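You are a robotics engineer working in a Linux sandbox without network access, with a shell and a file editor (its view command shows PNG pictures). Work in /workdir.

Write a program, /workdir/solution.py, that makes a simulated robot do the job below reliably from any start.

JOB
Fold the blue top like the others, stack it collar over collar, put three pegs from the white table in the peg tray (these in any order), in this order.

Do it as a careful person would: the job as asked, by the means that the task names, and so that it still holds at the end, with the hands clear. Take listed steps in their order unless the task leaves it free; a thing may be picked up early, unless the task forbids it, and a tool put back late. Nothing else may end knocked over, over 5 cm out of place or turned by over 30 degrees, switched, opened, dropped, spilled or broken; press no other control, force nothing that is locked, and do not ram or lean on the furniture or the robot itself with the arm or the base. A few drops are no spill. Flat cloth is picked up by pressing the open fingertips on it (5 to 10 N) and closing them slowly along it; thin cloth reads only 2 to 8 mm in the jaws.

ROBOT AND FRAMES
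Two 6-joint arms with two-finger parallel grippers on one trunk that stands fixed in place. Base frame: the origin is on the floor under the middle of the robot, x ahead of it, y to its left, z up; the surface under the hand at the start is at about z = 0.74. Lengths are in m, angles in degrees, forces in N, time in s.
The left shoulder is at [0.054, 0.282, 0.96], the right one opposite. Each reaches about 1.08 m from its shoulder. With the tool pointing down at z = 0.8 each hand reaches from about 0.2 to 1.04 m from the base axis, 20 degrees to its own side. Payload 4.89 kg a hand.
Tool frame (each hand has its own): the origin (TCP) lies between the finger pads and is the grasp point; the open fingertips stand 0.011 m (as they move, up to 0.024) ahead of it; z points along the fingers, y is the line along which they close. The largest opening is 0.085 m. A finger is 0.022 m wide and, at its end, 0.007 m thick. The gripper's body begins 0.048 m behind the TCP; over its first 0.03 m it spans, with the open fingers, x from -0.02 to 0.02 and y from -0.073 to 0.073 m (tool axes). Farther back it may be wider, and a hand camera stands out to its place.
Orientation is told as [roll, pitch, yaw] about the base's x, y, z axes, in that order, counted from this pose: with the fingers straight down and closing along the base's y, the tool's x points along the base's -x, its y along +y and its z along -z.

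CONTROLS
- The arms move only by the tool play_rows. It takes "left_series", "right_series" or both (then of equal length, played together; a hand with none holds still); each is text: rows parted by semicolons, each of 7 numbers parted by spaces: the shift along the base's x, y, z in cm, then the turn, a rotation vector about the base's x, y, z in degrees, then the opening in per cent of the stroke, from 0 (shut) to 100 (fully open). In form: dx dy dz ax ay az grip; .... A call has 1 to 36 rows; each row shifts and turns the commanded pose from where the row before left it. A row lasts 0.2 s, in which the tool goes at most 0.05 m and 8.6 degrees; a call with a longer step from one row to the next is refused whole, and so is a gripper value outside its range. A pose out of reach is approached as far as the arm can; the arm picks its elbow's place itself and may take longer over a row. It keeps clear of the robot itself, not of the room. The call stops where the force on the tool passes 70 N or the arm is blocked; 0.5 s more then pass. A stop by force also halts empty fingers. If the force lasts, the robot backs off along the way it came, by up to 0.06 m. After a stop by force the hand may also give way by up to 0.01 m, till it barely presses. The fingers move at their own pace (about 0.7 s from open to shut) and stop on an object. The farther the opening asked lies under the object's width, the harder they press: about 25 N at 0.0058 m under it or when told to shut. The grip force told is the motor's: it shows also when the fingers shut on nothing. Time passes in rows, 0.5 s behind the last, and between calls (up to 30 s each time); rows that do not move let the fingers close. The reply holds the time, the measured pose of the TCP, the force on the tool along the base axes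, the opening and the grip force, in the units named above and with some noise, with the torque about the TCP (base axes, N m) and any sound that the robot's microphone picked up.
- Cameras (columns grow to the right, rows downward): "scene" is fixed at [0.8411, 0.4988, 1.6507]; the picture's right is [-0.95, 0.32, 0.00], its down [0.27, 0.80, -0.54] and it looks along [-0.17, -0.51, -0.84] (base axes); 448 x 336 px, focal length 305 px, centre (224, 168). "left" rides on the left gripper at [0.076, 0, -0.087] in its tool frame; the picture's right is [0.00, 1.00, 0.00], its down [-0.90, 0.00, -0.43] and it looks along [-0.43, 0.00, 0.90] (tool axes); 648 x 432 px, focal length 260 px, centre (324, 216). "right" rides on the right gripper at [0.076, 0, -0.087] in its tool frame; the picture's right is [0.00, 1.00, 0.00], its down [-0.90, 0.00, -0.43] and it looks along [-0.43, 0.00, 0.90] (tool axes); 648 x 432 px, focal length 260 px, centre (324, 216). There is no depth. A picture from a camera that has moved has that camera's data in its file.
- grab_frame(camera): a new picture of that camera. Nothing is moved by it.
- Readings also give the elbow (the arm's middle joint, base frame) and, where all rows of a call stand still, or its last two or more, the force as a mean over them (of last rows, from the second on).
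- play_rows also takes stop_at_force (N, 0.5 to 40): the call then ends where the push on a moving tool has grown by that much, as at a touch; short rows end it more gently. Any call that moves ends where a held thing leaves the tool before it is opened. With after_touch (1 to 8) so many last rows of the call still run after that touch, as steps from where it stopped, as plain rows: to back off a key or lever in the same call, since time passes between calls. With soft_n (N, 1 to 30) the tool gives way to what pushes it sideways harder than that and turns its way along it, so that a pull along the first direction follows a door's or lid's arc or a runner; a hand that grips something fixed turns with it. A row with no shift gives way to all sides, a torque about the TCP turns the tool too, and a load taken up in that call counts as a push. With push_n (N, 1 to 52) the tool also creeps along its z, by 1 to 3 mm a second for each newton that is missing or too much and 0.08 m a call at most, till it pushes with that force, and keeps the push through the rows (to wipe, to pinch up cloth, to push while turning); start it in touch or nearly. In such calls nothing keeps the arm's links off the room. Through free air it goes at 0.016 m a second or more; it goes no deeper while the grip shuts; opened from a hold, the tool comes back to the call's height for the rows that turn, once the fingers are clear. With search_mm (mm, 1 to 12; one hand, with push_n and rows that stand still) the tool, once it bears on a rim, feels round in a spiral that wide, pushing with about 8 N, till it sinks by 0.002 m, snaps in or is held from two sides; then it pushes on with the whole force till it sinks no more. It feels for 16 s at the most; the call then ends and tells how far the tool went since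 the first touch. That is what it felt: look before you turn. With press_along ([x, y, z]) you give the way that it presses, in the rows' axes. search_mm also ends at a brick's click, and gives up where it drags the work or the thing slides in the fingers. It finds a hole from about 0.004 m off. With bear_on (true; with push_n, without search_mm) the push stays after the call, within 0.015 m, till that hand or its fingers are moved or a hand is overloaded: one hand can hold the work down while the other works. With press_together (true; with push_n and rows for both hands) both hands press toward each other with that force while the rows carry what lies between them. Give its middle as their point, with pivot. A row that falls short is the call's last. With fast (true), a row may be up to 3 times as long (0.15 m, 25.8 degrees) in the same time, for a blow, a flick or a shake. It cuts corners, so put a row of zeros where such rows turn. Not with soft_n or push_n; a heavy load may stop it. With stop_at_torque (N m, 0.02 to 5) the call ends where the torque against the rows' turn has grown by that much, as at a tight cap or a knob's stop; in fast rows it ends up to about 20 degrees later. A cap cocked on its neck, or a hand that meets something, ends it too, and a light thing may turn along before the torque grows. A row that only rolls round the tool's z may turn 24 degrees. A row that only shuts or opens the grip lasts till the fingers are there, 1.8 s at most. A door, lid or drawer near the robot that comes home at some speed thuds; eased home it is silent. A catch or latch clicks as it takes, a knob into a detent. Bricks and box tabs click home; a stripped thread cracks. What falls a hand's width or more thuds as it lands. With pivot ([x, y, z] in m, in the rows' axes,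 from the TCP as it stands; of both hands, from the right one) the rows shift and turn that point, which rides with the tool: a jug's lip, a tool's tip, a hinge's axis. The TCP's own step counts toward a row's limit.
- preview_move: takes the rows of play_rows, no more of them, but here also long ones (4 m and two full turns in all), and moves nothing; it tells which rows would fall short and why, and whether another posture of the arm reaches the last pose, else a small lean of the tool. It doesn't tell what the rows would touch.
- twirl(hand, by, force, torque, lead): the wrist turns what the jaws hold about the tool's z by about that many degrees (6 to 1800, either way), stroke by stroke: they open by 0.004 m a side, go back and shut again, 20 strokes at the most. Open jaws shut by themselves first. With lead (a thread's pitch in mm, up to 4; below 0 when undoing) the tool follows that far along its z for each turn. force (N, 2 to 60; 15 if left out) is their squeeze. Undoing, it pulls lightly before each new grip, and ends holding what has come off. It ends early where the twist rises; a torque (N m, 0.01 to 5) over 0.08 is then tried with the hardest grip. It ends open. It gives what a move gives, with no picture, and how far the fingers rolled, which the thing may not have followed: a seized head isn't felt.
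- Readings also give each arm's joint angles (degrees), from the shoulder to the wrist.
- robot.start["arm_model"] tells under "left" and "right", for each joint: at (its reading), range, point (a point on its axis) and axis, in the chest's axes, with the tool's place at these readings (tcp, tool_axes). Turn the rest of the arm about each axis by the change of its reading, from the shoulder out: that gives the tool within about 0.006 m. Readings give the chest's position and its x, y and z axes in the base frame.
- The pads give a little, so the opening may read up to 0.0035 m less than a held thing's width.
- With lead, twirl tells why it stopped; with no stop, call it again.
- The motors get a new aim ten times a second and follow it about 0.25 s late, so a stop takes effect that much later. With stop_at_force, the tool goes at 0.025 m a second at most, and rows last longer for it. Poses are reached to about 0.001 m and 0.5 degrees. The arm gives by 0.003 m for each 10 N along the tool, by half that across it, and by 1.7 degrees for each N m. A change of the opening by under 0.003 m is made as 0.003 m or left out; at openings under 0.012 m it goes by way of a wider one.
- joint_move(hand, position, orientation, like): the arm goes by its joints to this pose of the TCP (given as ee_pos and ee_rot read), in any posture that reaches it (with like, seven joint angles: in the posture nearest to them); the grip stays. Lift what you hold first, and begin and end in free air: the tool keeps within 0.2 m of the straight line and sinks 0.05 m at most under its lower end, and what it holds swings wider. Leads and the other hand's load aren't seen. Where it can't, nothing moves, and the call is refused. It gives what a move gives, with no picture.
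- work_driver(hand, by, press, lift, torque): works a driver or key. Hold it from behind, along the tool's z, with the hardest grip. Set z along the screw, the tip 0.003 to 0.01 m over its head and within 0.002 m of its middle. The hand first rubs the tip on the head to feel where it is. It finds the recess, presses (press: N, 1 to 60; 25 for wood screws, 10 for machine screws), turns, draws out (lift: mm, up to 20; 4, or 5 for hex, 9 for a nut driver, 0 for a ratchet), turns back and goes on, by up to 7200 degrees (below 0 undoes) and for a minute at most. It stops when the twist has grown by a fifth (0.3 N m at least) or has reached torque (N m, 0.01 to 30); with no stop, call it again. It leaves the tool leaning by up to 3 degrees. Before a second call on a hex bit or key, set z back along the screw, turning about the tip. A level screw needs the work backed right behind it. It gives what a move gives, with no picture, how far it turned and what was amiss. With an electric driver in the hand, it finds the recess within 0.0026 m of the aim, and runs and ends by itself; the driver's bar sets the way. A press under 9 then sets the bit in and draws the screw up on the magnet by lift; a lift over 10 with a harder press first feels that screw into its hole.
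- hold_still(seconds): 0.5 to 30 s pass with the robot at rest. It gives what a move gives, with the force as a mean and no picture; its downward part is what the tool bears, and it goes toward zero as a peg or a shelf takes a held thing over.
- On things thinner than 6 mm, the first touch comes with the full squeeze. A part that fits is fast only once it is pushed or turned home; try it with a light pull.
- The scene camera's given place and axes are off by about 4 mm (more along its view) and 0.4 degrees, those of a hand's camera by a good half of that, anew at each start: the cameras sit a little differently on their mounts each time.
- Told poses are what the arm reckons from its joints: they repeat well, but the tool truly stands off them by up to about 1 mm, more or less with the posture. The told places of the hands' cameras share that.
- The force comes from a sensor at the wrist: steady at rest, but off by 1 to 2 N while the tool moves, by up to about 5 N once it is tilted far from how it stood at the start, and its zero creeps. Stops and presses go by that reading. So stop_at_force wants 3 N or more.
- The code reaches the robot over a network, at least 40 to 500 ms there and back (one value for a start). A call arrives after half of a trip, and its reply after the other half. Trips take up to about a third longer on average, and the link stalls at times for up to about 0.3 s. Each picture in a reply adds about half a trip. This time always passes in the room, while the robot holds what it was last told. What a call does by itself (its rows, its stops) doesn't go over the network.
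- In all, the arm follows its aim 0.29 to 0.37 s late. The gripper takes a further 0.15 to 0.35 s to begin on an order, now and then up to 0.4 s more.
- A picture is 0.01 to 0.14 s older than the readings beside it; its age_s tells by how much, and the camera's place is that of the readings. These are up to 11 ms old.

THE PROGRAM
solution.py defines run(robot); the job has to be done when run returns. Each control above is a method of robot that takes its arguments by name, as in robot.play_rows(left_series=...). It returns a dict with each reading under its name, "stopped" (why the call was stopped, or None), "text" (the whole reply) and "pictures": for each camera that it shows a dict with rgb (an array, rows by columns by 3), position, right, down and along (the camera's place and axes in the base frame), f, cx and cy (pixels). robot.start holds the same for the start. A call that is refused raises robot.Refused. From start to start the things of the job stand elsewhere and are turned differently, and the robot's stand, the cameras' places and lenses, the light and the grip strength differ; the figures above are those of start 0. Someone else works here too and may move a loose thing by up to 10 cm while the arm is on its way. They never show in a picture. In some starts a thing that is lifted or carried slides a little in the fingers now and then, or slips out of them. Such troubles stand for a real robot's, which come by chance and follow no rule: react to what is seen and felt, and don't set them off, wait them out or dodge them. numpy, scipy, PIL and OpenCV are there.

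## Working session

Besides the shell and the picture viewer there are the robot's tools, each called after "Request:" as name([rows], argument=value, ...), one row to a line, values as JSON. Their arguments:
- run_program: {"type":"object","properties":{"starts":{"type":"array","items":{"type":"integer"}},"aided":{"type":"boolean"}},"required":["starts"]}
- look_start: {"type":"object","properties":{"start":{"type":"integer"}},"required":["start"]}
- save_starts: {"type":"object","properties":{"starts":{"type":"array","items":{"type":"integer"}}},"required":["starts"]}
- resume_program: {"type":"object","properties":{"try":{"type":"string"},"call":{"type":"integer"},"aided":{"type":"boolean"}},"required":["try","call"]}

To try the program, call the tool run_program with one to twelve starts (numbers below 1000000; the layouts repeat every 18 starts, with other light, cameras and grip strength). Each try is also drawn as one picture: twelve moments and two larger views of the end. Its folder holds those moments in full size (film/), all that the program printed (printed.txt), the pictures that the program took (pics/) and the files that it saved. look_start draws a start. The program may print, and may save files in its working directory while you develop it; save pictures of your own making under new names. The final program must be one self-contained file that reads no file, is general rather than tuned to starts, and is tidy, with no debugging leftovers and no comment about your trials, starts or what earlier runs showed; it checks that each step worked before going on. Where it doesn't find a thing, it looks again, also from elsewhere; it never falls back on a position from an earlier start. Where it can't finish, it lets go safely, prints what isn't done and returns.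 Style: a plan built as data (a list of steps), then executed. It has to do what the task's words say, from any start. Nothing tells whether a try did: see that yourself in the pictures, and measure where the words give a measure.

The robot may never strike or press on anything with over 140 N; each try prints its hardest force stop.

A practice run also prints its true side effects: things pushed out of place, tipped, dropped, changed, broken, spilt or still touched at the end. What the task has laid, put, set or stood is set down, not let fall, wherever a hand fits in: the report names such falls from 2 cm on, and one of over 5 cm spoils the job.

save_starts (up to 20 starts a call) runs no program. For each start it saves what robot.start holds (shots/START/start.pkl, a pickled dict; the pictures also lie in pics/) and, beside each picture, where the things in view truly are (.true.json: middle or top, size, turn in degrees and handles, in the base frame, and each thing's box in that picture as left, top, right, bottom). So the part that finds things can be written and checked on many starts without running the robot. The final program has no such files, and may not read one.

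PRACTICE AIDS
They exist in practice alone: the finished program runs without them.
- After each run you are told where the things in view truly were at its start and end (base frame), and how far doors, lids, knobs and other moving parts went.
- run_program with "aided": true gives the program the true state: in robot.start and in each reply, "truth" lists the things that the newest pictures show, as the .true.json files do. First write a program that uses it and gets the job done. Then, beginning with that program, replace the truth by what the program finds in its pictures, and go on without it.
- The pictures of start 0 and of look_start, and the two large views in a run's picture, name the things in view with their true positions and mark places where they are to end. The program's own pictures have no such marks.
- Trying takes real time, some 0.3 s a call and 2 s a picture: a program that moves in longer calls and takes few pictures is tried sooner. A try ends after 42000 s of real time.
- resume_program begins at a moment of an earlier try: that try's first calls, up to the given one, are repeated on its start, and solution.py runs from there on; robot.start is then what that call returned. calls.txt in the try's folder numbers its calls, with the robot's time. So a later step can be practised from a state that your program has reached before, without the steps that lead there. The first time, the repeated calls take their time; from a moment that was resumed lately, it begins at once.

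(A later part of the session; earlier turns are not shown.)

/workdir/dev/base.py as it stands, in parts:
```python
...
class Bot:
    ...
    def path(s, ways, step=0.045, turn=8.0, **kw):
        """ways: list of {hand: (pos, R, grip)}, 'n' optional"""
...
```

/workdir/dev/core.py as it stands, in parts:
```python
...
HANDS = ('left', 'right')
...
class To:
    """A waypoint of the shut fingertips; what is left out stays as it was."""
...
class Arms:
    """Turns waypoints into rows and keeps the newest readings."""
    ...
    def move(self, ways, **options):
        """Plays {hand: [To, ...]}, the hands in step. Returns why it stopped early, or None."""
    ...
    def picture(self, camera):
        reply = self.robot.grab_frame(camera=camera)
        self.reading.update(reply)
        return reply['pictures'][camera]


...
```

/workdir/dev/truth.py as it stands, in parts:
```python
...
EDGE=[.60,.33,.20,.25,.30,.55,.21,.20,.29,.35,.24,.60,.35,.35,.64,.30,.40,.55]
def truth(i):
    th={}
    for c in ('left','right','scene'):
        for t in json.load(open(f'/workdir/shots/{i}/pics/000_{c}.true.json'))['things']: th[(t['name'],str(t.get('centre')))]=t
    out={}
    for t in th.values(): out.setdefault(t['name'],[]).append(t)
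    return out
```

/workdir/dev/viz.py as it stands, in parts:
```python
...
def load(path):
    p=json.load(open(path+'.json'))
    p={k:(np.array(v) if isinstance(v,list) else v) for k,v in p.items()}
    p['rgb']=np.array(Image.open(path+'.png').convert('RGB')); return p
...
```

```bash
cd /workdir; cat dev/mock.py; cat /tmp/m.py; cat dev/base.py; cat dev/stages.py dev/tops.py dev/viz.py dev/sheet.py dev/truth.py; ls runs; ls runs/010* | head -30; ls shots; ls shots/0 shots/0/pics
```

```text
"""Offline stand-in: checks row limits, reach and arm-to-arm clearance, draws a fake top for the cameras."""
import sys, pickle, json, math, numpy as np, cv2
from scipy.spatial.transform import Rotation as Rot
sys.path.insert(0, '/workdir/dev')
import base
def caps(h, p, R):
    k = base.ik(h, p, R)
    if 'q' not in k: return k, []
    s = base.SIDE[h]; a = math.radians(-s*k['q'][0]); fw = np.array([math.cos(a), math.sin(a), 0]); lat = np.array([-math.sin(a), math.cos(a), 0])*s
    S = np.array([0.06, 0.42*s, 0.96]); q2 = math.radians(k['q'][1]); E = S + 0.425*(fw*math.sin(q2) + np.array([0, 0, math.cos(q2)])); F = k['W1'] + lat*0.127
    z = R[:, 2]; cam = p + R @ [0.076, 0, -0.087]
    return k, [('finger', p + z*0.015, p - z*0.04, 0.015), ('hand', p - z*0.08, k['W'] - z*0.03, 0.045), ('knuckle', p - z*0.055 + R[:, 1]*0.045, p - z*0.055 - R[:, 1]*0.045, 0.02), ('cam', cam, cam, 0.027), ('w2', k['W'], k['W1'], 0.045), ('w1', k['W1'], F, 0.045),
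               ('fore', F, E, 0.045), ('upper', S - lat*0.137, E - lat*0.137, 0.06)]
def segd(a, b):
    t = np.linspace(0, 1, 9)[:, None]; P = a[1] + (a[2]-a[1])*t; Q = b[1] + (b[2]-b[1])*t
    return np.linalg.norm(P[:, None]-Q[None], axis=2).min() - a[3] - b[3]
class Mock:
    class Refused(Exception): pass
    def __init__(s, i, draw):
        s.start = pickle.load(open(f'/workdir/shots/{i}/start.pkl', 'rb')); s.draw = draw
        th = {}
        for c in ('left', 'right', 'scene'):
            for t in json.load(open(f'/workdir/shots/{i}/pics/000_{c}.true.json'))['things']: th[(t['name'], str(t.get('centre')))] = t
        s.start['truth'] = list(th.values()); s.s = {k: v for k, v in s.start.items() if k != 'pictures'}; s.s['stopped'] = None; s.n = 0
        s.P = {h: (np.array(s.s[h+'_ee_pos']), Rot.from_euler('xyz', s.s[h+'_ee_rot'], degrees=True).as_matrix() @ base.R0) for h in base.SIDE}
    def play_rows(s, **kw):
        s.n += 1; rows = {h: np.array([[float(x) for x in r.split()] for r in kw[h+'_series'].split(';')]) for h in base.SIDE if h+'_series' in kw}
        N = {len(r) for r in rows.values()}; assert len(N) == 1; N = N.pop(); assert N <= 36; bad = {}
        for i in range(N):
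            for h in rows:
                r = rows[h][i]; assert np.linalg.norm(r[:3]) <= 5 and np.linalg.norm(r[3:6]) <= 8.6 and 0 <= r[6] <= 100, r
                s.P[h] = (s.P[h][0] + r[:3]/100, Rot.from_rotvec(r[3:6], degrees=True).as_matrix() @ s.P[h][1])
            C = {}
            for h in base.SIDE:
                k, C[h] = caps(h, *s.P[h])
                if 'q' not in k or k['q'][2] > 158 or abs(k['q'][5]) > 170 or not 12 < k['q'][4] < 168 or k['q'][1] < -90 or not -60 < k['q'][3] < 268: bad['ik'+h] = (i, s.P[h][0].round(3), k.get('q'), round(k['D'], 3))
                for c in C[h][1:]:
                    if min(c[1][2], c[2][2]) - c[3] < 0.75 and c[1][0] > 0.3: bad['low'+h+c[0]] = (i, round(min(c[1][2], c[2][2]) - c[3], 3))
            if C['left'] and C['right']:
                d = min((segd(a, b), a[0], b[0]) for a in C['left'] for b in C['right'])
                if d[0] < min(0.025, bad.get('near', (1,))[0]): bad['near'] = (round(d[0], 3), d[1], d[2], i, s.P['left'][0].round(2), s.P['right'][0].round(2))
        if bad: print('   BAD call', s.n, bad)
        for h in rows:
            s.s[h+'_ee_pos'] = s.P[h][0].round(4).tolist(); s.s[h+'_ee_rot'] = Rot.from_matrix(s.P[h][1] @ base.R0).as_euler('xyz', degrees=True).round(1).tolist()
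            s.s[h+'_grip_width'] = max(0.003, rows[h][-1, 6]*0.00085)
        s.s['t'] += N*0.2 + 0.6
        return dict(s.s)
    def grab_frame(s, camera):
        pic = dict(s.start['pictures'][camera])
        if camera != 'scene':
            p, R = s.P[camera]; pic.update(position=p + R @ [0.076, 0, -0.087], right=R[:, 1], down=R @ [-0.903, 0, -0.43], along=R @ [-0.43, 0, 0.903])
            im = np.full((432, 648, 3), 200, 'u1')
            for poly, z, col in s.draw(s, camera):
                u, v, d = base.project(pic, np.c_[poly, np.full(len(poly), z)]); cv2.fillPoly(im, [np.int32(np.c_[u, v]*8 - 4)], col, cv2.LINE_AA, 3)
            pic['rgb'] = im
        return dict(s.s, pictures={camera: pic})
import sys, os; sys.path.insert(0,'/workdir/dev'); sys.path.insert(0,'/workdir')
from mock import *; import solution as S
os.makedirs('/tmp/mk',exist_ok=True); os.chdir('/tmp/mk')
def draw(m, cam):
    tag=[l for l in open('log.txt').read().splitlines() if ' t=' in l]; last=tag[-1].split()[0]; nf=sum(l.startswith('fold ') for l in tag); B="'B'" in open('log.txt').readline()
    f=S.Frame([0.645,-0.17],90) if B else S.Frame([0.645,0.31],-90); W=S.WHOLE.copy()
    rect=lambda x0,x1,y0,y1: np.array([[x0,y0],[x1,y0],[x1,y1],[x0,y1]])
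    if last=='lay1': P=np.array([[0.62,0.04],[0.68,0.12],[0.68,0.27],[0.52,0.27],[0.56,0.1]])
    elif last=='lay2': P=np.array([[0.63,0.25],[0.7,0.18],[0.7,-0.1],[0.6,-0.1],[0.6,0.1],[0.54,0.18]])
    elif last=='diag': P=S.Frame([0.68,0.21],219).at(*W[W[:,1]>-0.1].T)
    elif last=='side': P=S.Frame([0.62,0.35],-90).at(*(W*0.83).T)
    elif last=='flat':
        if sum(l.startswith('flat ') for l in tag)==1: W[:,1]=np.clip(W[:,1],-0.21,0.22); W[:,0]*=0.95
        P=f.at(*W.T)
    elif last=='fold':
        W[:,1]=np.clip(W[:,1],-0.103,0.103 if nf>1 else 1); P=f.at(*W.T)
    elif last=='half': P=rect(0.54,0.75,0.07,0.31)
    elif last=='turned': P=S.Frame([0.68,-0.02],-21).at(*rect(-.12,.12,-.105,.105).T)
    else: P=rect(0.6,0.84,-0.49,-0.27)
    return [(P,0.745,(70,140,200))]
for s in [1,19,37,55,73,91,109,127,145,163,181,199]:
    m=Mock(s,draw); S.run(m); print(s,'t',round(m.s['t']))
    txt=open('log.txt').read(); open(f'log{s}.txt','w').write(txt)
    if 'Trace' in txt: print(txt[-900:])
import math, time, json
import numpy as np
import cv2
from scipy.spatial.transform import Rotation as Rot

R0 = np.diag([-1.0, 1.0, -1.0])
def ori(yaw=0.0, pitch=0.0, roll=0.0):
    return Rot.from_euler('xyz', [roll, pitch, yaw], degrees=True).as_matrix() @ R0

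class Bot:
    def __init__(s, robot):
        s.r = robot; s.s = robot.start
        s.grip = {h: min(100.0, s.s[h+'_grip_width']/0.085*100) for h in ('left','right')}
        for h in s.grip:
            if s.s[h+'_finger_force'] > 5: s.grip[h] = 0.0
        s.t0 = time.time()
    def pos(s, h): return np.array(s.s[h+'_ee_pos'], float)
    def rot(s, h):
        r, p, y = s.s[h+'_ee_rot']; return ori(y, p, r)
    def take(s, rep):
        s.s = {**s.s, **rep}; return rep
    def log(s, tag=''):
        print('%-14s t=%.1f wall=%.0f' % (tag, s.s['t'], time.time()-s.t0), *['| %s %s %s F%s w%.4f ff%.0f' % (h[0], s.s[h+'_ee_pos'], s.s[h+'_ee_rot'], s.s[h+'_force'], s.s[h+'_grip_width'], s.s[h+'_finger_force']) for h in ('left','right')], s.s.get('stopped'))
    def truth(s):
        for t in s.s.get('truth', []) or []:
            if isinstance(t, dict) and 'blue' in t.get('name',''): return t
    def path(s, ways, step=0.045, turn=8.0, **kw):
        """ways: list of {hand: (pos, R, grip)}, 'n' optional"""
        hands = [h for h in ('left','right') if any(h in w for w in ways)]
        cur = {h: (s.pos(h), s.rot(h), s.grip[h]) for h in hands}
        rows = {h: [] for h in hands}
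        for w in ways:
            n = w.get('n', 1); nxt = {}
            for h in hands:
                p, R, g = (list(w.get(h, ())) + [None]*3)[:3]
                p = cur[h][0] if p is None else np.array(p, float)
                R = cur[h][1] if R is None else R
                g = cur[h][2] if g is None else g
                nxt[h] = (p, R, g)
                rv = Rot.from_matrix(R @ cur[h][1].T).as_rotvec(degrees=True)
                n = max(n, math.ceil(np.linalg.norm(p-cur[h][0])/w.get('step', step)-1e-9), math.ceil(np.linalg.norm(rv)/w.get('turn', turn)-1e-9))
            for h in hands:
                p, R, g = nxt[h]
                rv = Rot.from_matrix(R @ cur[h][1].T).as_rotvec(degrees=True)
                for i in range(n):
                    gi = cur[h][2] + (g-cur[h][2])*(i+1)/n
                    rows[h].append(list((p-cur[h][0])/n*100) + list(rv/n) + [gi])
            cur = nxt
        N = len(rows[hands[0]])
        for a in range(0, N, 36):
            args = {h+'_series': '; '.join(' '.join('%.3f' % v for v in r) for r in rows[h][a:a+36]) for h in hands}
            rep = s.take(s.r.play_rows(**args, **kw))
            for h in hands: s.grip[h] = rows[h][min(a+36, N)-1][6]
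            if rep['stopped']: break
        return rep
    def go(s, h, p=None, R=None, g=None, n=1, **kw):
        return s.path([{h: (p, R, g), 'n': n}], **kw)
    def pic(s, c):
        rep = s.take(s.r.grab_frame(camera=c))
        return rep['pictures'][c]

SIDE = {'left': 1.0, 'right': -1.0}
def other(h): return 'right' if h == 'left' else 'left'
def heading(h, p):
    d = np.array(p[:2]) - np.array([0.06, 0.42*SIDE[h]])
    return math.degrees(math.atan2(d[1], d[0]) + SIDE[h]*math.asin(min(1, 0.134/np.linalg.norm(d))))
def aim(head, tilt, spin=0.0):
    """tool leaning `tilt` deg from straight down towards `head`, spun about its own axis"""
    return Rot.from_euler('ZYZ', [head, -tilt, spin], degrees=True).as_matrix() @ R0
def ik(h, p, R):
    s = SIDE[h]; z = R[:, 2]
    W = np.array(p) - 0.242*z
    a = math.radians(heading(h, W))
    fw = np.array([math.cos(a), math.sin(a), 0]); lat = np.array([-math.sin(a), math.cos(a), 0])
    ax = np.cross(z, lat); n = np.linalg.norm(ax); ax /= n
    W1 = W - 0.1*ax
    r = (W1 - np.array([0.06, 0.42*s, 0])) @ fw; dz = W1[2] - 0.96
    D = math.hypot(r, dz)
    if D > 0.817: return dict(D=D)
    q4 = math.acos(np.clip((D*D - 0.425**2 - 0.392**2)/(2*0.425*0.392), -1, 1))
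    q2 = math.atan2(r, dz) - math.atan2(0.392*math.sin(q4), 0.425 + 0.392*math.cos(q4))
    q5 = math.degrees(q2 + q4 + math.atan2(ax[2], ax[0]*fw[0] + ax[1]*fw[1]))
    q6 = 90 + s*math.degrees(math.asin(z @ lat))
    q7 = s*math.degrees(math.atan2(np.cross(ax, -R[:, 0]) @ -z, ax @ -R[:, 0]))
    return dict(D=D, q=np.round([-s*math.degrees(a), math.degrees(q2), math.degrees(q4), q5, q6, q7], 1), W1=W1, W=W)

from scipy import ndimage as ndi
TZ = 0.74
def ext(w): return 0.011 + 0.93*(math.sqrt(0.0571**2 - (w/2-0.005)**2) - 0.043)
def pct(w): return min(100.0, w/0.085*100)
def P(xy, z): return np.array([xy[0], xy[1], z], float)
def unit(v): v = np.array(v, float); return v/np.linalg.norm(v)
def ang(v): return math.degrees(math.atan2(v[1], v[0]))
def vec(a): return np.array([math.cos(math.radians(a)), math.sin(math.radians(a))])
def wrap(a, m=360): return (a + m/2) % m - m/2
def lean(head, t): return Rot.from_rotvec(-t*np.append(vec(head+90), 0), degrees=True).as_matrix()
def reach(h, p, yaw, tmin=0):
    hd = heading(h, p)
    for t in range(tmin, 91, 3):
        R = lean(hd, t) @ ori(yaw)
        if ik(h, p, R)['D'] < 0.79: break
    return R
def jaw_yaw(h, p, d, bias=None):
    """yaw so that the jaws close along d, camera preferably outside"""
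    ref = heading(h, p) - SIDE[h]*35 if bias is None else bias
    return ref + wrap(ang(d) - 90 - ref, 180)
def project(p, X):
    d = np.asarray(X, float) - p['position']; z = d @ p['along']
    return p['cx'] + p['f']*(d @ p['right'])/z, p['cy'] + p['f']*(d @ p['down'])/z, z
def blue_pts(p, z=0.745, res=0.002):
    im = cv2.GaussianBlur(p['rgb'], (0, 0), 0.8).astype('f4')
    r = (im[..., 2]-im[..., 0])/(im[..., 2]+im[..., 0]+20)
    m = (r > 0.2).astype('f4')
    X, Y = np.meshgrid(np.arange(0.2, 1.2, res), np.arange(-0.6, 0.6, res), indexing='ij')
    u, v, d = project(p, np.stack([X, Y, np.full_like(X, z)], -1))
    M = cv2.remap(m, (u-.5).astype('f4'), (v-.5).astype('f4'), cv2.INTER_LINEAR) > 0.5
    lab, n = ndi.label(M)
    if n == 0: return np.zeros((0, 2))
    M = ndi.binary_fill_holes(lab == 1+np.argmax(np.bincount(lab.ravel())[1:]))
    return np.stack([X[M], Y[M]], -1)
import sys, re; sys.path.insert(0,'/workdir/dev')
from tops import *
def stages(run):
    """[(tag, [picture paths])] from the log and the pictures"""
    tags=[l.split()[0] for l in open(f'runs/{run}/log.txt') if ' area ' in l and ' moon ' in l]
    fs=sorted(f[:-5] for f in glob.glob(f'runs/{run}/pics/*.json') if 'scene' not in f and '/000_' not in f)
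    need=sum(1 if t in('lay1','lay2','diag','end') else 2 for t in tags); fs=fs[len(fs)-need:]; out=[]
    for t in tags:
        n=1 if t in('lay1','lay2','diag','end') else 2
        out.append((t,fs[:n])); fs=fs[n:]
    return out
def pair(fs,box,res,z=0.745,tag=''):
    T=[tile(f,box,res,z) for f in fs]
    if len(T)==1: im=T[0]
    else:
        w=T[0].shape[1]//2; im=np.hstack([T[0][:,:w],T[1][:,w:]])
    im=np.ascontiguousarray(im); cv2.putText(im,tag,(3,30),0,0.5,(255,0,0),1); return im
import sys, glob
sys.path.insert(0, 'dev')
from viz import *
def looks(run, zmin=1.0):
    out = []
    for f in sorted(glob.glob(f'runs/{run}/pics/*.json')):
        j = json.load(open(f))
        if 'scene' in f or '000_' in f: continue
        if j['position'][2] > zmin and j['along'][2] < -0.7: out.append(f[:-5])
    return out
def tile(f, box=(0.33, 0.9, -0.33, 0.36), res=0.0018, z=0.745):
    im = ortho(load(f), *box, res, z)
    for x in np.arange(np.ceil(box[0]*10)/10, box[1], 0.1):
        for y in np.arange(np.ceil(box[2]*10)/10, box[3], 0.1):
            cv2.circle(im, (int((box[3]-y)/res), int((box[1]-x)/res)), 1, (255, 0, 0), -1)
    cv2.putText(im, f.split('/')[1][4:] + '/' + f.split('/')[-1], (3, 14), 0, 0.5, (255, 0, 0), 1)
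    return im
def grid(ts, cols, out):
    while len(ts) % cols: ts.append(np.zeros_like(ts[0]))
    Image.fromarray(np.vstack([np.hstack(ts[i:i+cols]) for i in range(0, len(ts), cols)])).save(out)
import numpy as np, cv2, json, pickle
from PIL import Image
def load(path):
    p=json.load(open(path+'.json'))
    p={k:(np.array(v) if isinstance(v,list) else v) for k,v in p.items()}
    p['rgb']=np.array(Image.open(path+'.png').convert('RGB')); return p
def project(p,P):
    d=np.asarray(P,float)-p['position']; z=d@p['along']
    return p['cx']+p['f']*(d@p['right'])/z, p['cy']+p['f']*(d@p['down'])/z, z
def ortho(p,x0,x1,y0,y1,res,z=0.74):
    xs=np.arange(x1,x0,-res); ys=np.arange(y1,y0,-res)
    X,Y=np.meshgrid(xs,ys,indexing='ij')
    u,v,d=project(p,np.stack([X,Y,np.full_like(X,z)],-1))
    u[d<0.01]=-99
    im=cv2.remap(p['rgb'],(u-.5).astype('f4'),(v-.5).astype('f4'),cv2.INTER_LINEAR)
    return im
import sys, glob, os
from PIL import Image, ImageDraw
def sheet(files, out, cols=4, w=486):
    h = w*2//3
    rows = (len(files)+cols-1)//cols
    W = Image.new('RGB', (cols*w, rows*h))
    for i, f in enumerate(files):
        im = Image.open(f).convert('RGB'); s = min(w/im.width, h/im.height)
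        im = im.resize((int(im.width*s), int(im.height*s)), Image.LANCZOS)
        ImageDraw.Draw(im).text((3, 3), '/'.join(f.split('/')[-3::2]), fill=(255, 0, 0))
        W.paste(im, ((i % cols)*w, (i//cols)*h))
    W.save(out)
if __name__ == '__main__':
    sheet(sys.argv[4:], sys.argv[1], int(sys.argv[2]), int(sys.argv[3]))
import json, numpy as np
EDGE=[.60,.33,.20,.25,.30,.55,.21,.20,.29,.35,.24,.60,.35,.35,.64,.30,.40,.55]
def truth(i):
    th={}
    for c in ('left','right','scene'):
        for t in json.load(open(f'/workdir/shots/{i}/pics/000_{c}.true.json'))['things']: th[(t['name'],str(t.get('centre')))]=t
    out={}
    for t in th.values(): out.setdefault(t['name'],[]).append(t)
    return out
002_start1
003_start1
004_start1
004_start16
004_start5
006_start1
006_start109
006_start127
006_start145
006_start163
006_start181
006_start19
006_start199
006_start37
006_start55
006_start73
006_start91
007_start19
008_start37
009_start1
009_start109
009_start127
009_start145
009_start163
009_start181
009_start19
009_start199
009_start37
009_start55
009_start73
009_start91
010_start1
010_start109
010_start127
010_start145
010_start163
010_start181
010_start19
010_start199
010_start37
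010_start55
010_start73
010_start91
runs/010_start1:
calls.txt
film
film.png
log.txt
pics
printed.txt
solution.py

runs/010_start109:
calls.txt
film
film.png
log.txt
pics
printed.txt
solution.py

runs/010_start127:
calls.txt
film
film.png
log.txt
pics
printed.txt
solution.py

runs/010_start145:
calls.txt
film
0
1
10
109
11
12
127
13
14
145
15
16
163
17
181
19
199
2
3
37
4
5
55
6
7
73
8
9
91
shots/0:
pics
start.pkl

shots/0/pics:
000_left.json
000_left.png
000_left.true.json
000_right.json
000_right.png
000_right.true.json
000_scene.json
000_scene.png
000_scene.true.json
```

View /workdir/start0/pics/000_scene.png

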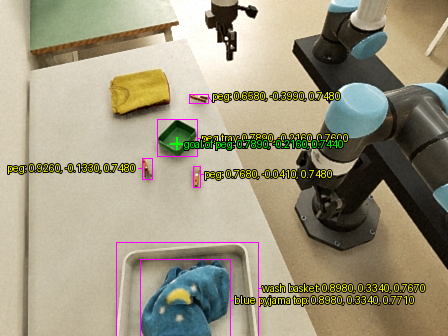

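```bash
cd /workdir; python3 dev/sheet.py /tmp/s.png 5 400 $(for i in $(seq 0 17); do echo shots/$i/pics/000_scene.png; done); python3 - <<'E'
import sys; sys.path.insert(0,'dev')
from truth import *
import pickle
for i in range(18):
    t=truth(i); s=pickle.load(open(f'shots/{i}/start.pkl','rb'))
    print(i,EDGE[i],{k:[(np.round(x['centre'][:2],2).tolist(),x.get('yaw')) for x in v] for k,v in t.items() if k not in('blue pyjama top',)}, s['left_ee_pos'],s['right_ee_pos'])
E
```

```text
Traceback (most recent call last):
  File "<stdin>", line 6, in <module>
KeyError: 'centre'
```

View /tmp/s.png

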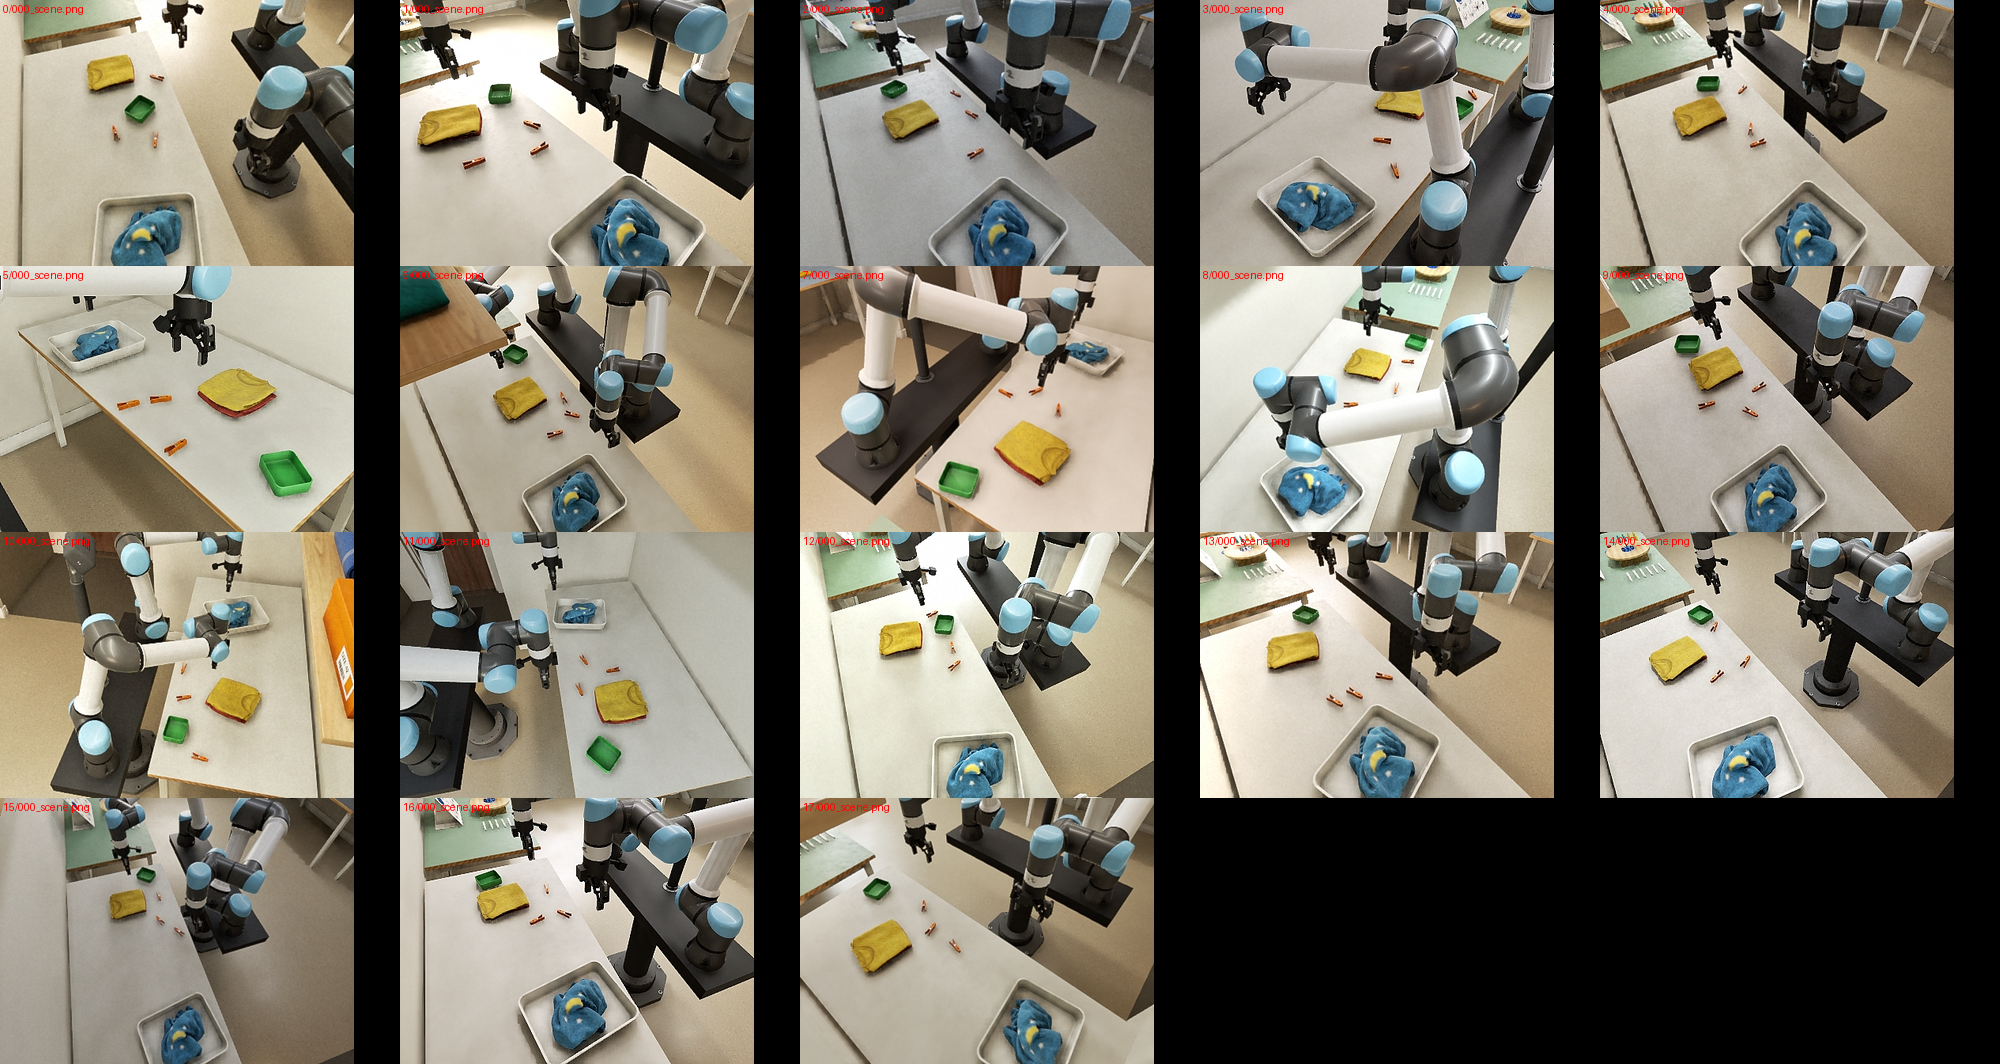

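```bash
cd /workdir; cut -c1-60 runs/010_start127/log.txt | grep ' t=' | awk '{print $1,$2,$3}' | column -c 200; echo; cut -c1-60 runs/010_start37/log.txt | grep ' t=' | awk '{print $1,$2,$3}' | column -c 200; cat shots/10/pics/000_scene.true.json | head -c 2500
```

```text
{"time_s": 0.0, "things": [{"name": "blue pyjama top", "centre": [0.546, 0.681, 0.771], "corners": [[0.627, 0.621, 0.755], [0.577, 0.812, 0.774], [0.461, 0.751, 0.755], [0.507, 0.546, 0.749]], "top_z": 0.826, "own_corners": [[0.54, 0.564, 0.746], [0.588, 0.688, 0.746], [0.558, 0.678, 0.75], [0.481, 0.606, 0.745]], "lies_open": 0.21, "neck": [0.531, 0.747, 0.748], "box": [286, 87, 318, 122]}, {"name": "peg", "centre": [0.464, -0.298, 0.748], "size": [0.022, 0.076, 0.016], "yaw": -100.0, "tilt": 0, "foot_top_z": [0.74, 0.756], "box": [242, 278, 264, 291]}, {"name": "pot", "top": [0.333, -0.184, 0.744], "size": [0.114, 0.094], "yaw": -94.0}, {"name": "peg", "centre": [0.302, 0.211, 0.748], "size": [0.022, 0.076, 0.016], "yaw": 176.0, "tilt": 0, "foot_top_z": [0.74, 0.756], "box": [229, 164, 237, 180]}, {"name": "peg", "centre": [0.339, 0.018, 0.748], "size": [0.022, 0.076, 0.016], "yaw": -69.0, "tilt": 0, "foot_top_z": [0.74, 0.756], "box": [223, 206, 242, 214]}, {"name": "folded pyjama top", "centre": [0.588, 0.047, 0.771], "size": [0.215, 0.244, 0.021], "yaw": -107.0, "tilt": 0, "foot_top_z": [0.761, 0.781], "box": [262, 184, 332, 238]}, {"name": "folded pyjama top", "centre": [0.584, 0.039, 0.75], "size": [0.215, 0.244, 0.021], "yaw": -110.0, "tilt": 0, "foot_top_z": [0.738, 0.762], "box": [259, 205, 313, 243]}, {"name": "peg tray", "centre": [0.333, -0.184, 0.76], "size": [0.12, 0.1, 0.04], "yaw": -94.0, "tilt": 0, "foot_top_z": [0.74, 0.78], "box": [206, 232, 239, 268]}, {"name": "wash basket", "centre":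 [0.546, 0.68, 0.767], "size": [0.34, 0.27, 0.055], "yaw": 24.0, "tilt": 0, "foot_top_z": [0.74, 0.795], "box": [257, 80, 341, 130]}]}bash: column: command not found
bash: column: command not found
```

```bash
cd /workdir; cat > dev/e6.py <<'E'

import json
def run(robot):
    A = Arms(robot); out = open('log.txt', 'w'); th = []
    def go(tag, ways, **kw):
        st = A.move(ways, **kw); print(tag, A.reading['t'], st, A.reading['left_joint angles'], A.reading['right_joint angles'], file=out, flush=True)
        for h in HANDS:
            A.picture(h); th.extend(A.reading.get('truth', []))
    go('a', {'left': [To([0.42, 0.42], 1.25, 0)], 'right': [To([0.42, -0.25], 1.25, 0)]})
    go('wall', {'left': [To([0.52, 0.42], 1.25, -90, (60, 0))], 'right': [To([0.52, -0.25], 1.25, 90, (60, 0))]})
    go('b', {'left': [To([0.55, 0.35], 1.15, 90, (0, 0))], 'right': [To([0.55, -0.15], 1.15, -90, (0, 0))]})
    go('c', {'left': [To([0.55, 0.45], 1.15, -90, (0, 0))], 'right': [To([0.55, -0.3], 1.15, 90, (0, 0))]})
    json.dump(th, open('truth.json', 'w'))
E
cat dev/core.py dev/e6.py > solution.py
```

```text
(no output)
```

```bash
cd /workdir; for s in 127 37; do grep ' t=' runs/010_start$s/log.txt | awk '{printf "%s %s %s; ", $1,substr($2,3),substr($3,6)}'; echo; echo; done
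```

```text
rim 3.7 67; basket 8.8 197; over 11.3 205; peg 16.4 220; tray 19.7 234; set 21.4 241; drop 23.5 248; over 26.4 256; peg 31.3 271; tray 34.8 285; set 36.5 293; drop 38.6 301; over 41.7 310; peg 46.8 328; tray 49.5 338; set 51.0 344; drop 52.7 351; over 55.6 360; near 58.7 371; lay1 70.6 1298; press 74.4 1715; pinched 78.2 2036; lay2 88.0 2533; press 93.4 2710; pinched 97.8 2881; lay3 103.9 3155; diag 108.7 3375; press 114.2 3605; pinched 118.1 3782; lay4 127.8 4125; side 134.1 4335; press 139.6 4441; pinched 148.7 5058; hemlift 151.2 5186; flat 162.1 5458; touch 167.1 5524; wipe 169.1 5602; flat 173.0 5613; press 178.5 5721; pinched 187.7 6136; fold 195.2 6300; press 199.5 6336; pinched 208.9 6704; fold 216.5 6884; press 221.1 6937; pinched 232.1 7411; half 239.9 7631; press 244.6 7691; pinched 248.9 7962; hang 253.2 8197; laid 259.2 8422; turned 264.1 8436; aside 266.6 8447; press 270.8 8487; pinched 280.1 8861; hang 283.4 8997; laid 288.9 9166; end 290.8 9171; 

rim 4.2 80; basket 9.2 213; over 11.8 220; peg 17.1 236; tray 20.5 250; set 22.3 256; drop 25.0 267; over 28.0 276; peg 33.0 295; tray 36.6 310; set 38.4 318; drop 40.4 325; over 43.6 332; peg 48.9 352; tray 51.7 364; set 53.2 371; drop 55.1 378; over 58.1 389; near 62.0 404; lay1 74.0 1325; press 77.7 1702; pinched 87.3 2486; lay2 96.4 2819; press 102.5 3073; pinched 111.8 3561; lay3 118.4 3838; diag 123.3 4019; press 129.2 4423; pinched 133.2 4754; lay4 143.3 5343; side 149.7 5470; press 155.4 5549; pinched 164.3 6056; hemlift 167.2 6150; flat 174.6 6265; press 179.7 6298; pinched 183.9 6429; spread 187.1 6517; press 191.7 6573; pinched 209.5 7206; spread 212.9 7330; flat 215.8 7340; press 220.5 7387; pinched 223.3 7490; fold 229.8 7647; press 234.7 7688; pinched 237.5 7787; fold 244.2 7967; press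 249.1 8033; pinched 253.1 8184; half 260.9 8341; aside 263.4 8351; press 266.8 8391; pinched 275.9 8722; hang 280.7 8862; laid 286.5 9063; end 288.6 9070; 
```

Request:
run_program(starts=[0,2,3,4,5,6,7,8,9,10,11,12], aided=true)

```text
start 0: the program ran to its end; ended at 18 s after 12 calls; force stops 0; side effects: none; picture: runs/011_start0/film.png
truly, at the start (base frame, m): blue pyjama top middle [0.898, 0.334, 0.771], its own corners (two of the hem, then the upper outer ends) [[0.822, 0.246, 0.746], [0.936, 0.314, 0.746], [0.906, 0.325, 0.75], [0.801, 0.316, 0.745]], the middle of its top edge [0.928, 0.396, 0.748], 22% lying open; peg middle [0.658, -0.399, 0.748], turned -128.0 degrees; pot top [0.789, -0.216, 0.744], turned 38.0 degrees; peg middle [0.926, -0.133, 0.748], turned -178.0 degrees; peg middle [0.768, -0.041, 0.748], turned -19.0 degrees; peg tray middle [0.789, -0.216, 0.76], turned 38.0 degrees; wash basket middle [0.898, 0.334, 0.767], turned -14.0 degrees
truly, at the end (base frame, m): blue pyjama top middle [0.898, 0.334, 0.771], its own corners (two of the hem, then the upper outer ends) [[0.822, 0.246, 0.746], [0.936, 0.314, 0.746], [0.906, 0.325, 0.75], [0.801, 0.316, 0.745]], the middle of its top edge [0.928, 0.396, 0.748], 22% lying open; peg middle [0.658, -0.399, 0.748], turned -128.0 degrees; pot top [0.789, -0.216, 0.744], turned 38.0 degrees; peg middle [0.926, -0.133, 0.748], turned -178.0 degrees; peg middle [0.768, -0.041, 0.748], turned -19.0 degrees

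start 2: the program ran to its end; ended at 21 s after 12 calls; force stops 0; side effects: none; picture: runs/011_start2/film.png
truly, at the start (base frame, m): blue pyjama top middle [0.521, 0.725, 0.771], its own corners (two of the hem, then the upper outer ends) [[0.494, 0.612, 0.746], [0.565, 0.725, 0.746], [0.533, 0.721, 0.75], [0.444, 0.664, 0.745]], the middle of its top edge [0.519, 0.794, 0.748], 22% lying open; peg middle [0.259, -0.065, 0.748], turned 15.0 degrees; pot top [0.54, -0.272, 0.744], turned 23.0 degrees; peg middle [0.279, 0.137, 0.748], turned -161.0 degrees; peg middle [0.394, 0.375, 0.748], turned 95.0 degrees; folded pyjama top middle [0.553, 0.031, 0.771], turned -85.0 degrees; folded pyjama top middle [0.555, 0.026, 0.75], turned -87.0 degrees; wash basket middle [0.522, 0.725, 0.767], turned 13.0 degrees; peg tray middle [0.54, -0.272, 0.76], turned 23.0 degrees
truly, at the end (base frame, m): blue pyjama top middle [0.521, 0.725, 0.771], its own corners (two of the hem, then the upper outer ends) [[0.494, 0.612, 0.746], [0.565, 0.725, 0.746], [0.533, 0.721, 0.75], [0.444, 0.664, 0.745]], the middle of its top edge [0.519, 0.794, 0.748], 22% lying open; peg middle [0.259, -0.065, 0.748], turned 15.0 degrees; pot top [0.54, -0.272, 0.744], turned 23.0 degrees; peg middle [0.279, 0.137, 0.748], turned -161.0 degrees; peg middle [0.394, 0.375, 0.748], turned 95.0 degrees; peg tray middle [0.54, -0.272, 0.76], turned 23.0 degrees

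start 3: the program ran to its end; ended at 19 s after 12 calls; force stops 0; side effects: none; picture: runs/011_start3/film.png
truly, at the start (base frame, m): blue pyjama top middle [0.483, 0.48, 0.771], its own corners (two of the hem, then the upper outer ends) [[0.413, 0.386, 0.746], [0.523, 0.462, 0.746], [0.492, 0.471, 0.75], [0.387, 0.455, 0.745]], the middle of its top edge [0.509, 0.543, 0.748], 21% lying open; peg middle [0.358, 0.174, 0.748], turned 46.0 degrees; pot top [0.333, -0.322, 0.744], turned 81.0 degrees; peg middle [0.501, 0.058, 0.748], turned -64.0 degrees; peg middle [0.328, -0.486, 0.748], turned 47.0 degrees; folded pyjama top middle [0.569, -0.218, 0.771], turned -77.0 degrees; folded pyjama top middle [0.572, -0.219, 0.75], turned -80.0 degrees; wash basket middle [0.483, 0.479, 0.767], turned -10.0 degrees; peg tray middle [0.333, -0.322, 0.76], turned 81.0 degrees
truly, at the end (base frame, m): blue pyjama top middle [0.483, 0.48, 0.771], its own corners (two of the hem, then the upper outer ends) [[0.413, 0.386, 0.746], [0.523, 0.462, 0.746], [0.492, 0.471, 0.75], [0.387, 0.455, 0.745]], the middle of its top edge [0.509, 0.543, 0.748], 21% lying open; peg middle [0.358, 0.174, 0.748], turned 46.0 degrees; pot top [0.333, -0.322, 0.744], turned 81.0 degrees; peg middle [0.501, 0.058, 0.748], turned -64.0 degrees; peg middle [0.328, -0.486, 0.748], turned 47.0 degrees; folded pyjama top middle [0.569, -0.218, 0.771], turned -77.0 degrees; wash basket middle [0.483, 0.479, 0.767], turned -10.0 degrees; folded pyjama top middle [0.572, -0.219, 0.75], turned -80.0 degrees

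start 4: the program ran to its end; ended at 20 s after 12 calls; force stops 0; side effects: none; picture: runs/011_start4/film.png
truly, at the start (base frame, m): blue pyjama top middle [0.589, 0.789, 0.771], its own corners (two of the hem, then the upper outer ends) [[0.556, 0.677, 0.746], [0.633, 0.787, 0.746], [0.601, 0.784, 0.75], [0.508, 0.732, 0.745]], the middle of its top edge [0.591, 0.858, 0.748], 21% lying open; peg middle [0.363, -0.054, 0.748], turned -60.0 degrees; pot top [0.503, -0.197, 0.744], turned -33.0 degrees; peg middle [0.494, 0.336, 0.748], turned -97.0 degrees; peg middle [0.475, 0.239, 0.748], turned 147.0 degrees; folded pyjama top middle [0.647, 0.028, 0.771], turned -91.0 degrees; folded pyjama top middle [0.644, 0.019, 0.75], turned -94.0 degrees; peg tray middle [0.503, -0.197, 0.76], turned -33.0 degrees
truly, at the end (base frame, m): blue pyjama top middle [0.589, 0.789, 0.771], its own corners (two of the hem, then the upper outer ends) [[0.556, 0.677, 0.746], [0.633, 0.787, 0.746], [0.601, 0.784, 0.75], [0.508, 0.732, 0.745]], the middle of its top edge [0.591, 0.858, 0.748], 21% lying open; peg middle [0.363, -0.054, 0.748], turned -60.0 degrees; pot top [0.503, -0.197, 0.744], turned -33.0 degrees; peg middle [0.494, 0.336, 0.748], turned -97.0 degrees; peg middle [0.475, 0.239, 0.748], turned 147.0 degrees; peg tray middle [0.503, -0.197, 0.76], turned -33.0 degrees

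start 5: the program ran to its end; ended at 19 s after 12 calls; force stops 0; side effects: none; picture: runs/011_start5/film.png
truly, at the start (base frame, m): blue pyjama top middle [0.743, 0.411, 0.771], its own corners (two of the hem, then the upper outer ends) [[0.686, 0.309, 0.746], [0.785, 0.398, 0.746], [0.753, 0.403, 0.75], [0.652, 0.373, 0.745]], the middle of its top edge [0.761, 0.477, 0.748], 22% lying open; peg middle [0.617, -0.015, 0.748], turned -107.0 degrees; pot top [0.752, -0.551, 0.744], turned -118.0 degrees; peg middle [0.607, -0.279, 0.748], turned -89.0 degrees; peg middle [0.721, -0.06, 0.748], turned -121.0 degrees; wash basket middle [0.743, 0.41, 0.767], turned -3.0 degrees; peg tray middle [0.752, -0.551, 0.76], turned -118.0 degrees; folded pyjama top middle [0.948, -0.205, 0.771], turned -88.0 degrees
truly, at the end (base frame, m): blue pyjama top middle [0.743, 0.411, 0.771], its own corners (two of the hem, then the upper outer ends) [[0.686, 0.309, 0.746], [0.785, 0.398, 0.746], [0.753, 0.403, 0.75], [0.652, 0.373, 0.745]], the middle of its top edge [0.761, 0.477, 0.748], 22% lying open; peg middle [0.617, -0.015, 0.748], turned -107.0 degrees; pot top [0.752, -0.551, 0.744], turned -118.0 degrees; peg middle [0.607, -0.279, 0.748], turned -89.0 degrees; peg middle [0.721, -0.06, 0.748], turned -121.0 degrees

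start 6: the program ran to its end; ended at 17 s after 12 calls; force stops 0; side effects: none; picture: runs/011_start6/film.png
truly, at the start (base frame, m): blue pyjama top middle [0.552, 0.636, 0.771], its own corners (two of the hem, then the upper outer ends) [[0.5, 0.531, 0.746], [0.594, 0.626, 0.746], [0.562, 0.629, 0.75], [0.462, 0.593, 0.745]], the middle of its top edge [0.565, 0.703, 0.748], 21% lying open; peg middle [0.449, 0.308, 0.748], turned 75.0 degrees; pot top [0.37, -0.282, 0.744], turned 114.0 degrees; peg middle [0.303, 0.14, 0.748], turned 165.0 degrees; peg middle [0.32, 0.259, 0.748], turned 38.0 degrees; folded pyjama top middle [0.495, 0.033, 0.771], turned -86.0 degrees; folded pyjama top middle [0.495, 0.027, 0.75], turned -89.0 degrees; wash basket middle [0.552, 0.635, 0.767], turned 1.0 degrees
truly, at the end (base frame, m): blue pyjama top middle [0.552, 0.636, 0.771], its own corners (two of the hem, then the upper outer ends) [[0.5, 0.531, 0.746], [0.594, 0.626, 0.746], [0.562, 0.629, 0.75], [0.462, 0.593, 0.745]], the middle of its top edge [0.565, 0.703, 0.748], 21% lying open; peg middle [0.449, 0.308, 0.748], turned 75.0 degrees; pot top [0.37, -0.282, 0.744], turned 114.0 degrees; peg middle [0.303, 0.14, 0.748], turned 165.0 degrees; peg middle [0.32, 0.259, 0.748], turned 38.0 degrees

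start 7: the program ran to its end; ended at 17 s after 12 calls; force stops 0; side effects: none; picture: runs/011_start7/film.png
truly, at the start (base frame, m): blue pyjama top middle [0.502, 0.694, 0.771], its own corners (two of the hem, then the upper outer ends) [[0.426, 0.605, 0.746], [0.541, 0.673, 0.746], [0.511, 0.684, 0.75], [0.405, 0.674, 0.745]], the middle of its top edge [0.531, 0.755, 0.748], 21% lying open; peg middle [0.527, 0.183, 0.748], turned 17.0 degrees; pot top [0.35, -0.341, 0.744], turned -165.0 degrees; peg middle [0.272, 0.159, 0.748], turned 85.0 degrees; peg middle [0.394, 0.252, 0.748], turned -29.0 degrees; folded pyjama top middle [0.516, -0.089, 0.771], turned -98.0 degrees; folded pyjama top middle [0.513, -0.104, 0.75], turned -101.0 degrees; wash basket middle [0.502, 0.693, 0.767], turned -14.0 degrees
truly, at the end (base frame, m): blue pyjama top middle [0.502, 0.694, 0.771], its own corners (two of the hem, then the upper outer ends) [[0.426, 0.605, 0.746], [0.541, 0.673, 0.746], [0.511, 0.684, 0.75], [0.405, 0.674, 0.745]], the middle of its top edge [0.531, 0.755, 0.748], 21% lying open; peg middle [0.527, 0.183, 0.748], turned 17.0 degrees; pot top [0.35, -0.341, 0.744], turned -165.0 degrees; peg middle [0.272, 0.159, 0.748], turned 85.0 degrees; peg middle [0.394, 0.252, 0.748], turned -29.0 degrees

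start 8: the program ran to its end; ended at 18 s after 12 calls; force stops 0; side effects: none; picture: runs/011_start8/film.png
truly, at the start (base frame, m): blue pyjama top middle [0.563, 0.582, 0.771], its own corners (two of the hem, then the upper outer ends) [[0.472, 0.51, 0.746], [0.597, 0.555, 0.746], [0.57, 0.571, 0.75], [0.464, 0.582, 0.745]], the middle of its top edge [0.604, 0.637, 0.748], 21% lying open; peg middle [0.406, -0.255, 0.748], turned -73.0 degrees; pot top [0.401, -0.422, 0.744], turned 173.0 degrees; peg middle [0.41, -0.035, 0.748], turned 9.0 degrees; peg middle [0.595, 0.148, 0.748], turned 114.0 degrees; wash basket middle [0.563, 0.581, 0.767], turned -25.0 degrees; folded pyjama top middle [0.616, -0.138, 0.771], turned -89.0 degrees; folded pyjama top middle [0.614, -0.146, 0.75], turned -91.0 degrees
truly, at the end (base frame, m): blue pyjama top middle [0.563, 0.582, 0.771], its own corners (two of the hem, then the upper outer ends) [[0.472, 0.51, 0.746], [0.597, 0.555, 0.746], [0.57, 0.571, 0.75], [0.464, 0.582, 0.745]], the middle of its top edge [0.604, 0.637, 0.748], 21% lying open; peg middle [0.406, -0.255, 0.748], turned -73.0 degrees; pot top [0.401, -0.422, 0.744], turned 173.0 degrees; peg middle [0.41, -0.035, 0.748], turned 9.0 degrees; peg middle [0.595, 0.148, 0.748], turned 114.0 degrees; folded pyjama top middle [0.616, -0.138, 0.771], turned -89.0 degrees; wash basket middle [0.563, 0.581, 0.767], turned -25.0 degrees

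start 9: the program ran to its end; ended at 22 s after 12 calls; force stops 0; side effects: none; picture: runs/011_start9/film.png
truly, at the start (base frame, m): blue pyjama top middle [0.712, 0.567, 0.771], its own corners (two of the hem, then the upper outer ends) [[0.661, 0.462, 0.746], [0.754, 0.557, 0.746], [0.722, 0.56, 0.75], [0.623, 0.524, 0.745]], the middle of its top edge [0.725, 0.634, 0.748], 21% lying open; peg middle [0.705, 0.059, 0.748], turned 73.0 degrees; pot top [0.609, -0.334, 0.744], turned -36.0 degrees; peg middle [0.564, 0.212, 0.748], turned 22.0 degrees; peg middle [0.457, 0.118, 0.748], turned -88.0 degrees; folded pyjama top middle [0.57, -0.097, 0.771], turned -95.0 degrees; folded pyjama top middle [0.567, -0.109, 0.75], turned -97.0 degrees; peg tray middle [0.609, -0.334, 0.76], turned -36.0 degrees
truly, at the end (base frame, m): blue pyjama top middle [0.712, 0.567, 0.771], its own corners (two of the hem, then the upper outer ends) [[0.661, 0.462, 0.746], [0.754, 0.557, 0.746], [0.722, 0.56, 0.75], [0.623, 0.524, 0.745]], the middle of its top edge [0.725, 0.634, 0.748], 21% lying open; peg middle [0.705, 0.059, 0.748], turned 73.0 degrees; pot top [0.609, -0.334, 0.744], turned -36.0 degrees; peg middle [0.564, 0.212, 0.748], turned 22.0 degrees; peg middle [0.457, 0.118, 0.748], turned -88.0 degrees; peg tray middle [0.609, -0.334, 0.76], turned -36.0 degrees

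start 10: the program ran to its end; ended at 20 s after 12 calls; force stops 0; side effects: none; picture: runs/011_start10/film.png
truly, at the start (base frame, m): blue pyjama top middle [0.546, 0.681, 0.771], its own corners (two of the hem, then the upper outer ends) [[0.54, 0.564, 0.746], [0.588, 0.688, 0.746], [0.558, 0.678, 0.75], [0.481, 0.606, 0.745]], the middle of its top edge [0.531, 0.747, 0.748], 21% lying open; peg middle [0.464, -0.298, 0.748], turned -100.0 degrees; pot top [0.333, -0.184, 0.744], turned -94.0 degrees; peg middle [0.302, 0.211, 0.748], turned 176.0 degrees; peg middle [0.339, 0.018, 0.748], turned -69.0 degrees; folded pyjama top middle [0.588, 0.047, 0.771], turned -107.0 degrees; folded pyjama top middle [0.584, 0.039, 0.75], turned -110.0 degrees; peg tray middle [0.333, -0.184, 0.76], turned -94.0 degrees; wash basket middle [0.546, 0.68, 0.767], turned 24.0 degrees
truly, at the end (base frame, m): blue pyjama top middle [0.546, 0.681, 0.771], its own corners (two of the hem, then the upper outer ends) [[0.54, 0.564, 0.746], [0.588, 0.688, 0.746], [0.558, 0.678, 0.75], [0.481, 0.606, 0.745]], the middle of its top edge [0.531, 0.747, 0.748], 21% lying open; peg middle [0.464, -0.298, 0.748], turned -100.0 degrees; pot top [0.333, -0.184, 0.744], turned -94.0 degrees; peg middle [0.302, 0.211, 0.748], turned 176.0 degrees; peg middle [0.339, 0.018, 0.748], turned -69.0 degrees

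start 11: the program ran to its end; ended at 18 s after 12 calls; force stops 0; side effects: none; picture: runs/011_start11/film.png
truly, at the start (base frame, m): blue pyjama top middle [0.814, 0.394, 0.771], its own corners (two of the hem, then the upper outer ends) [[0.741, 0.303, 0.746], [0.853, 0.376, 0.746], [0.823, 0.385, 0.75], [0.718, 0.372, 0.745]], the middle of its top edge [0.841, 0.457, 0.748], 21% lying open; peg middle [0.908, -0.103, 0.748], turned 92.0 degrees; pot top [0.74, -0.529, 0.744], turned -50.0 degrees; peg middle [0.703, -0.193, 0.748], turned -171.0 degrees; peg middle [0.765, -0.001, 0.748], turned -163.0 degrees; wash basket middle [0.814, 0.394, 0.767], turned -12.0 degrees; peg tray middle [0.74, -0.529, 0.76], turned -50.0 degrees; folded pyjama top middle [0.887, -0.299, 0.771], turned -89.0 degrees; folded pyjama top middle [0.885, -0.307, 0.75], turned -91.0 degrees
truly, at the end (base frame, m): blue pyjama top middle [0.814, 0.394, 0.771], its own corners (two of the hem, then the upper outer ends) [[0.741, 0.303, 0.746], [0.853, 0.376, 0.746], [0.823, 0.385, 0.75], [0.718, 0.372, 0.745]], the middle of its top edge [0.841, 0.457, 0.748], 21% lying open; peg middle [0.908, -0.103, 0.748], turned 92.0 degrees; pot top [0.74, -0.529, 0.744], turned -50.0 degrees; peg middle [0.703, -0.193, 0.748], turned -171.0 degrees; peg middle [0.765, -0.001, 0.748], turned -163.0 degrees

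start 12: the program ran to its end; ended at 17 s after 12 calls; force stops 0; side effects: none; picture: runs/011_start12/film.png
truly, at the start (base frame, m): blue pyjama top middle [0.615, 0.742, 0.771], its own corners (two of the hem, then the upper outer ends) [[0.529, 0.663, 0.746], [0.651, 0.717, 0.746], [0.622, 0.732, 0.75], [0.516, 0.735, 0.745]], the middle of its top edge [0.652, 0.799, 0.748], 22% lying open; peg middle [0.502, 0.231, 0.748], turned 109.0 degrees; pot top [0.455, -0.045, 0.744], turned -122.0 degrees; peg middle [0.489, -0.172, 0.748], turned 99.0 degrees; peg middle [0.47, 0.118, 0.748], turned 168.0 degrees; peg tray middle [0.455, -0.045, 0.76], turned -122.0 degrees; folded pyjama top middle [0.718, -0.057, 0.771], turned -103.0 degrees; folded pyjama top middle [0.714, -0.068, 0.75], turned -105.0 degrees
truly, at the end (base frame, m): blue pyjama top middle [0.615, 0.742, 0.771], its own corners (two of the hem, then the upper outer ends) [[0.529, 0.663, 0.746], [0.651, 0.717, 0.746], [0.622, 0.732, 0.75], [0.516, 0.735, 0.745]], the middle of its top edge [0.652, 0.799, 0.748], 22% lying open; peg middle [0.502, 0.231, 0.748], turned 109.0 degrees; pot top [0.455, -0.045, 0.744], turned -122.0 degrees; peg middle [0.489, -0.172, 0.748], turned 99.0 degrees; peg middle [0.47, 0.118, 0.748], turned 168.0 degrees
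```

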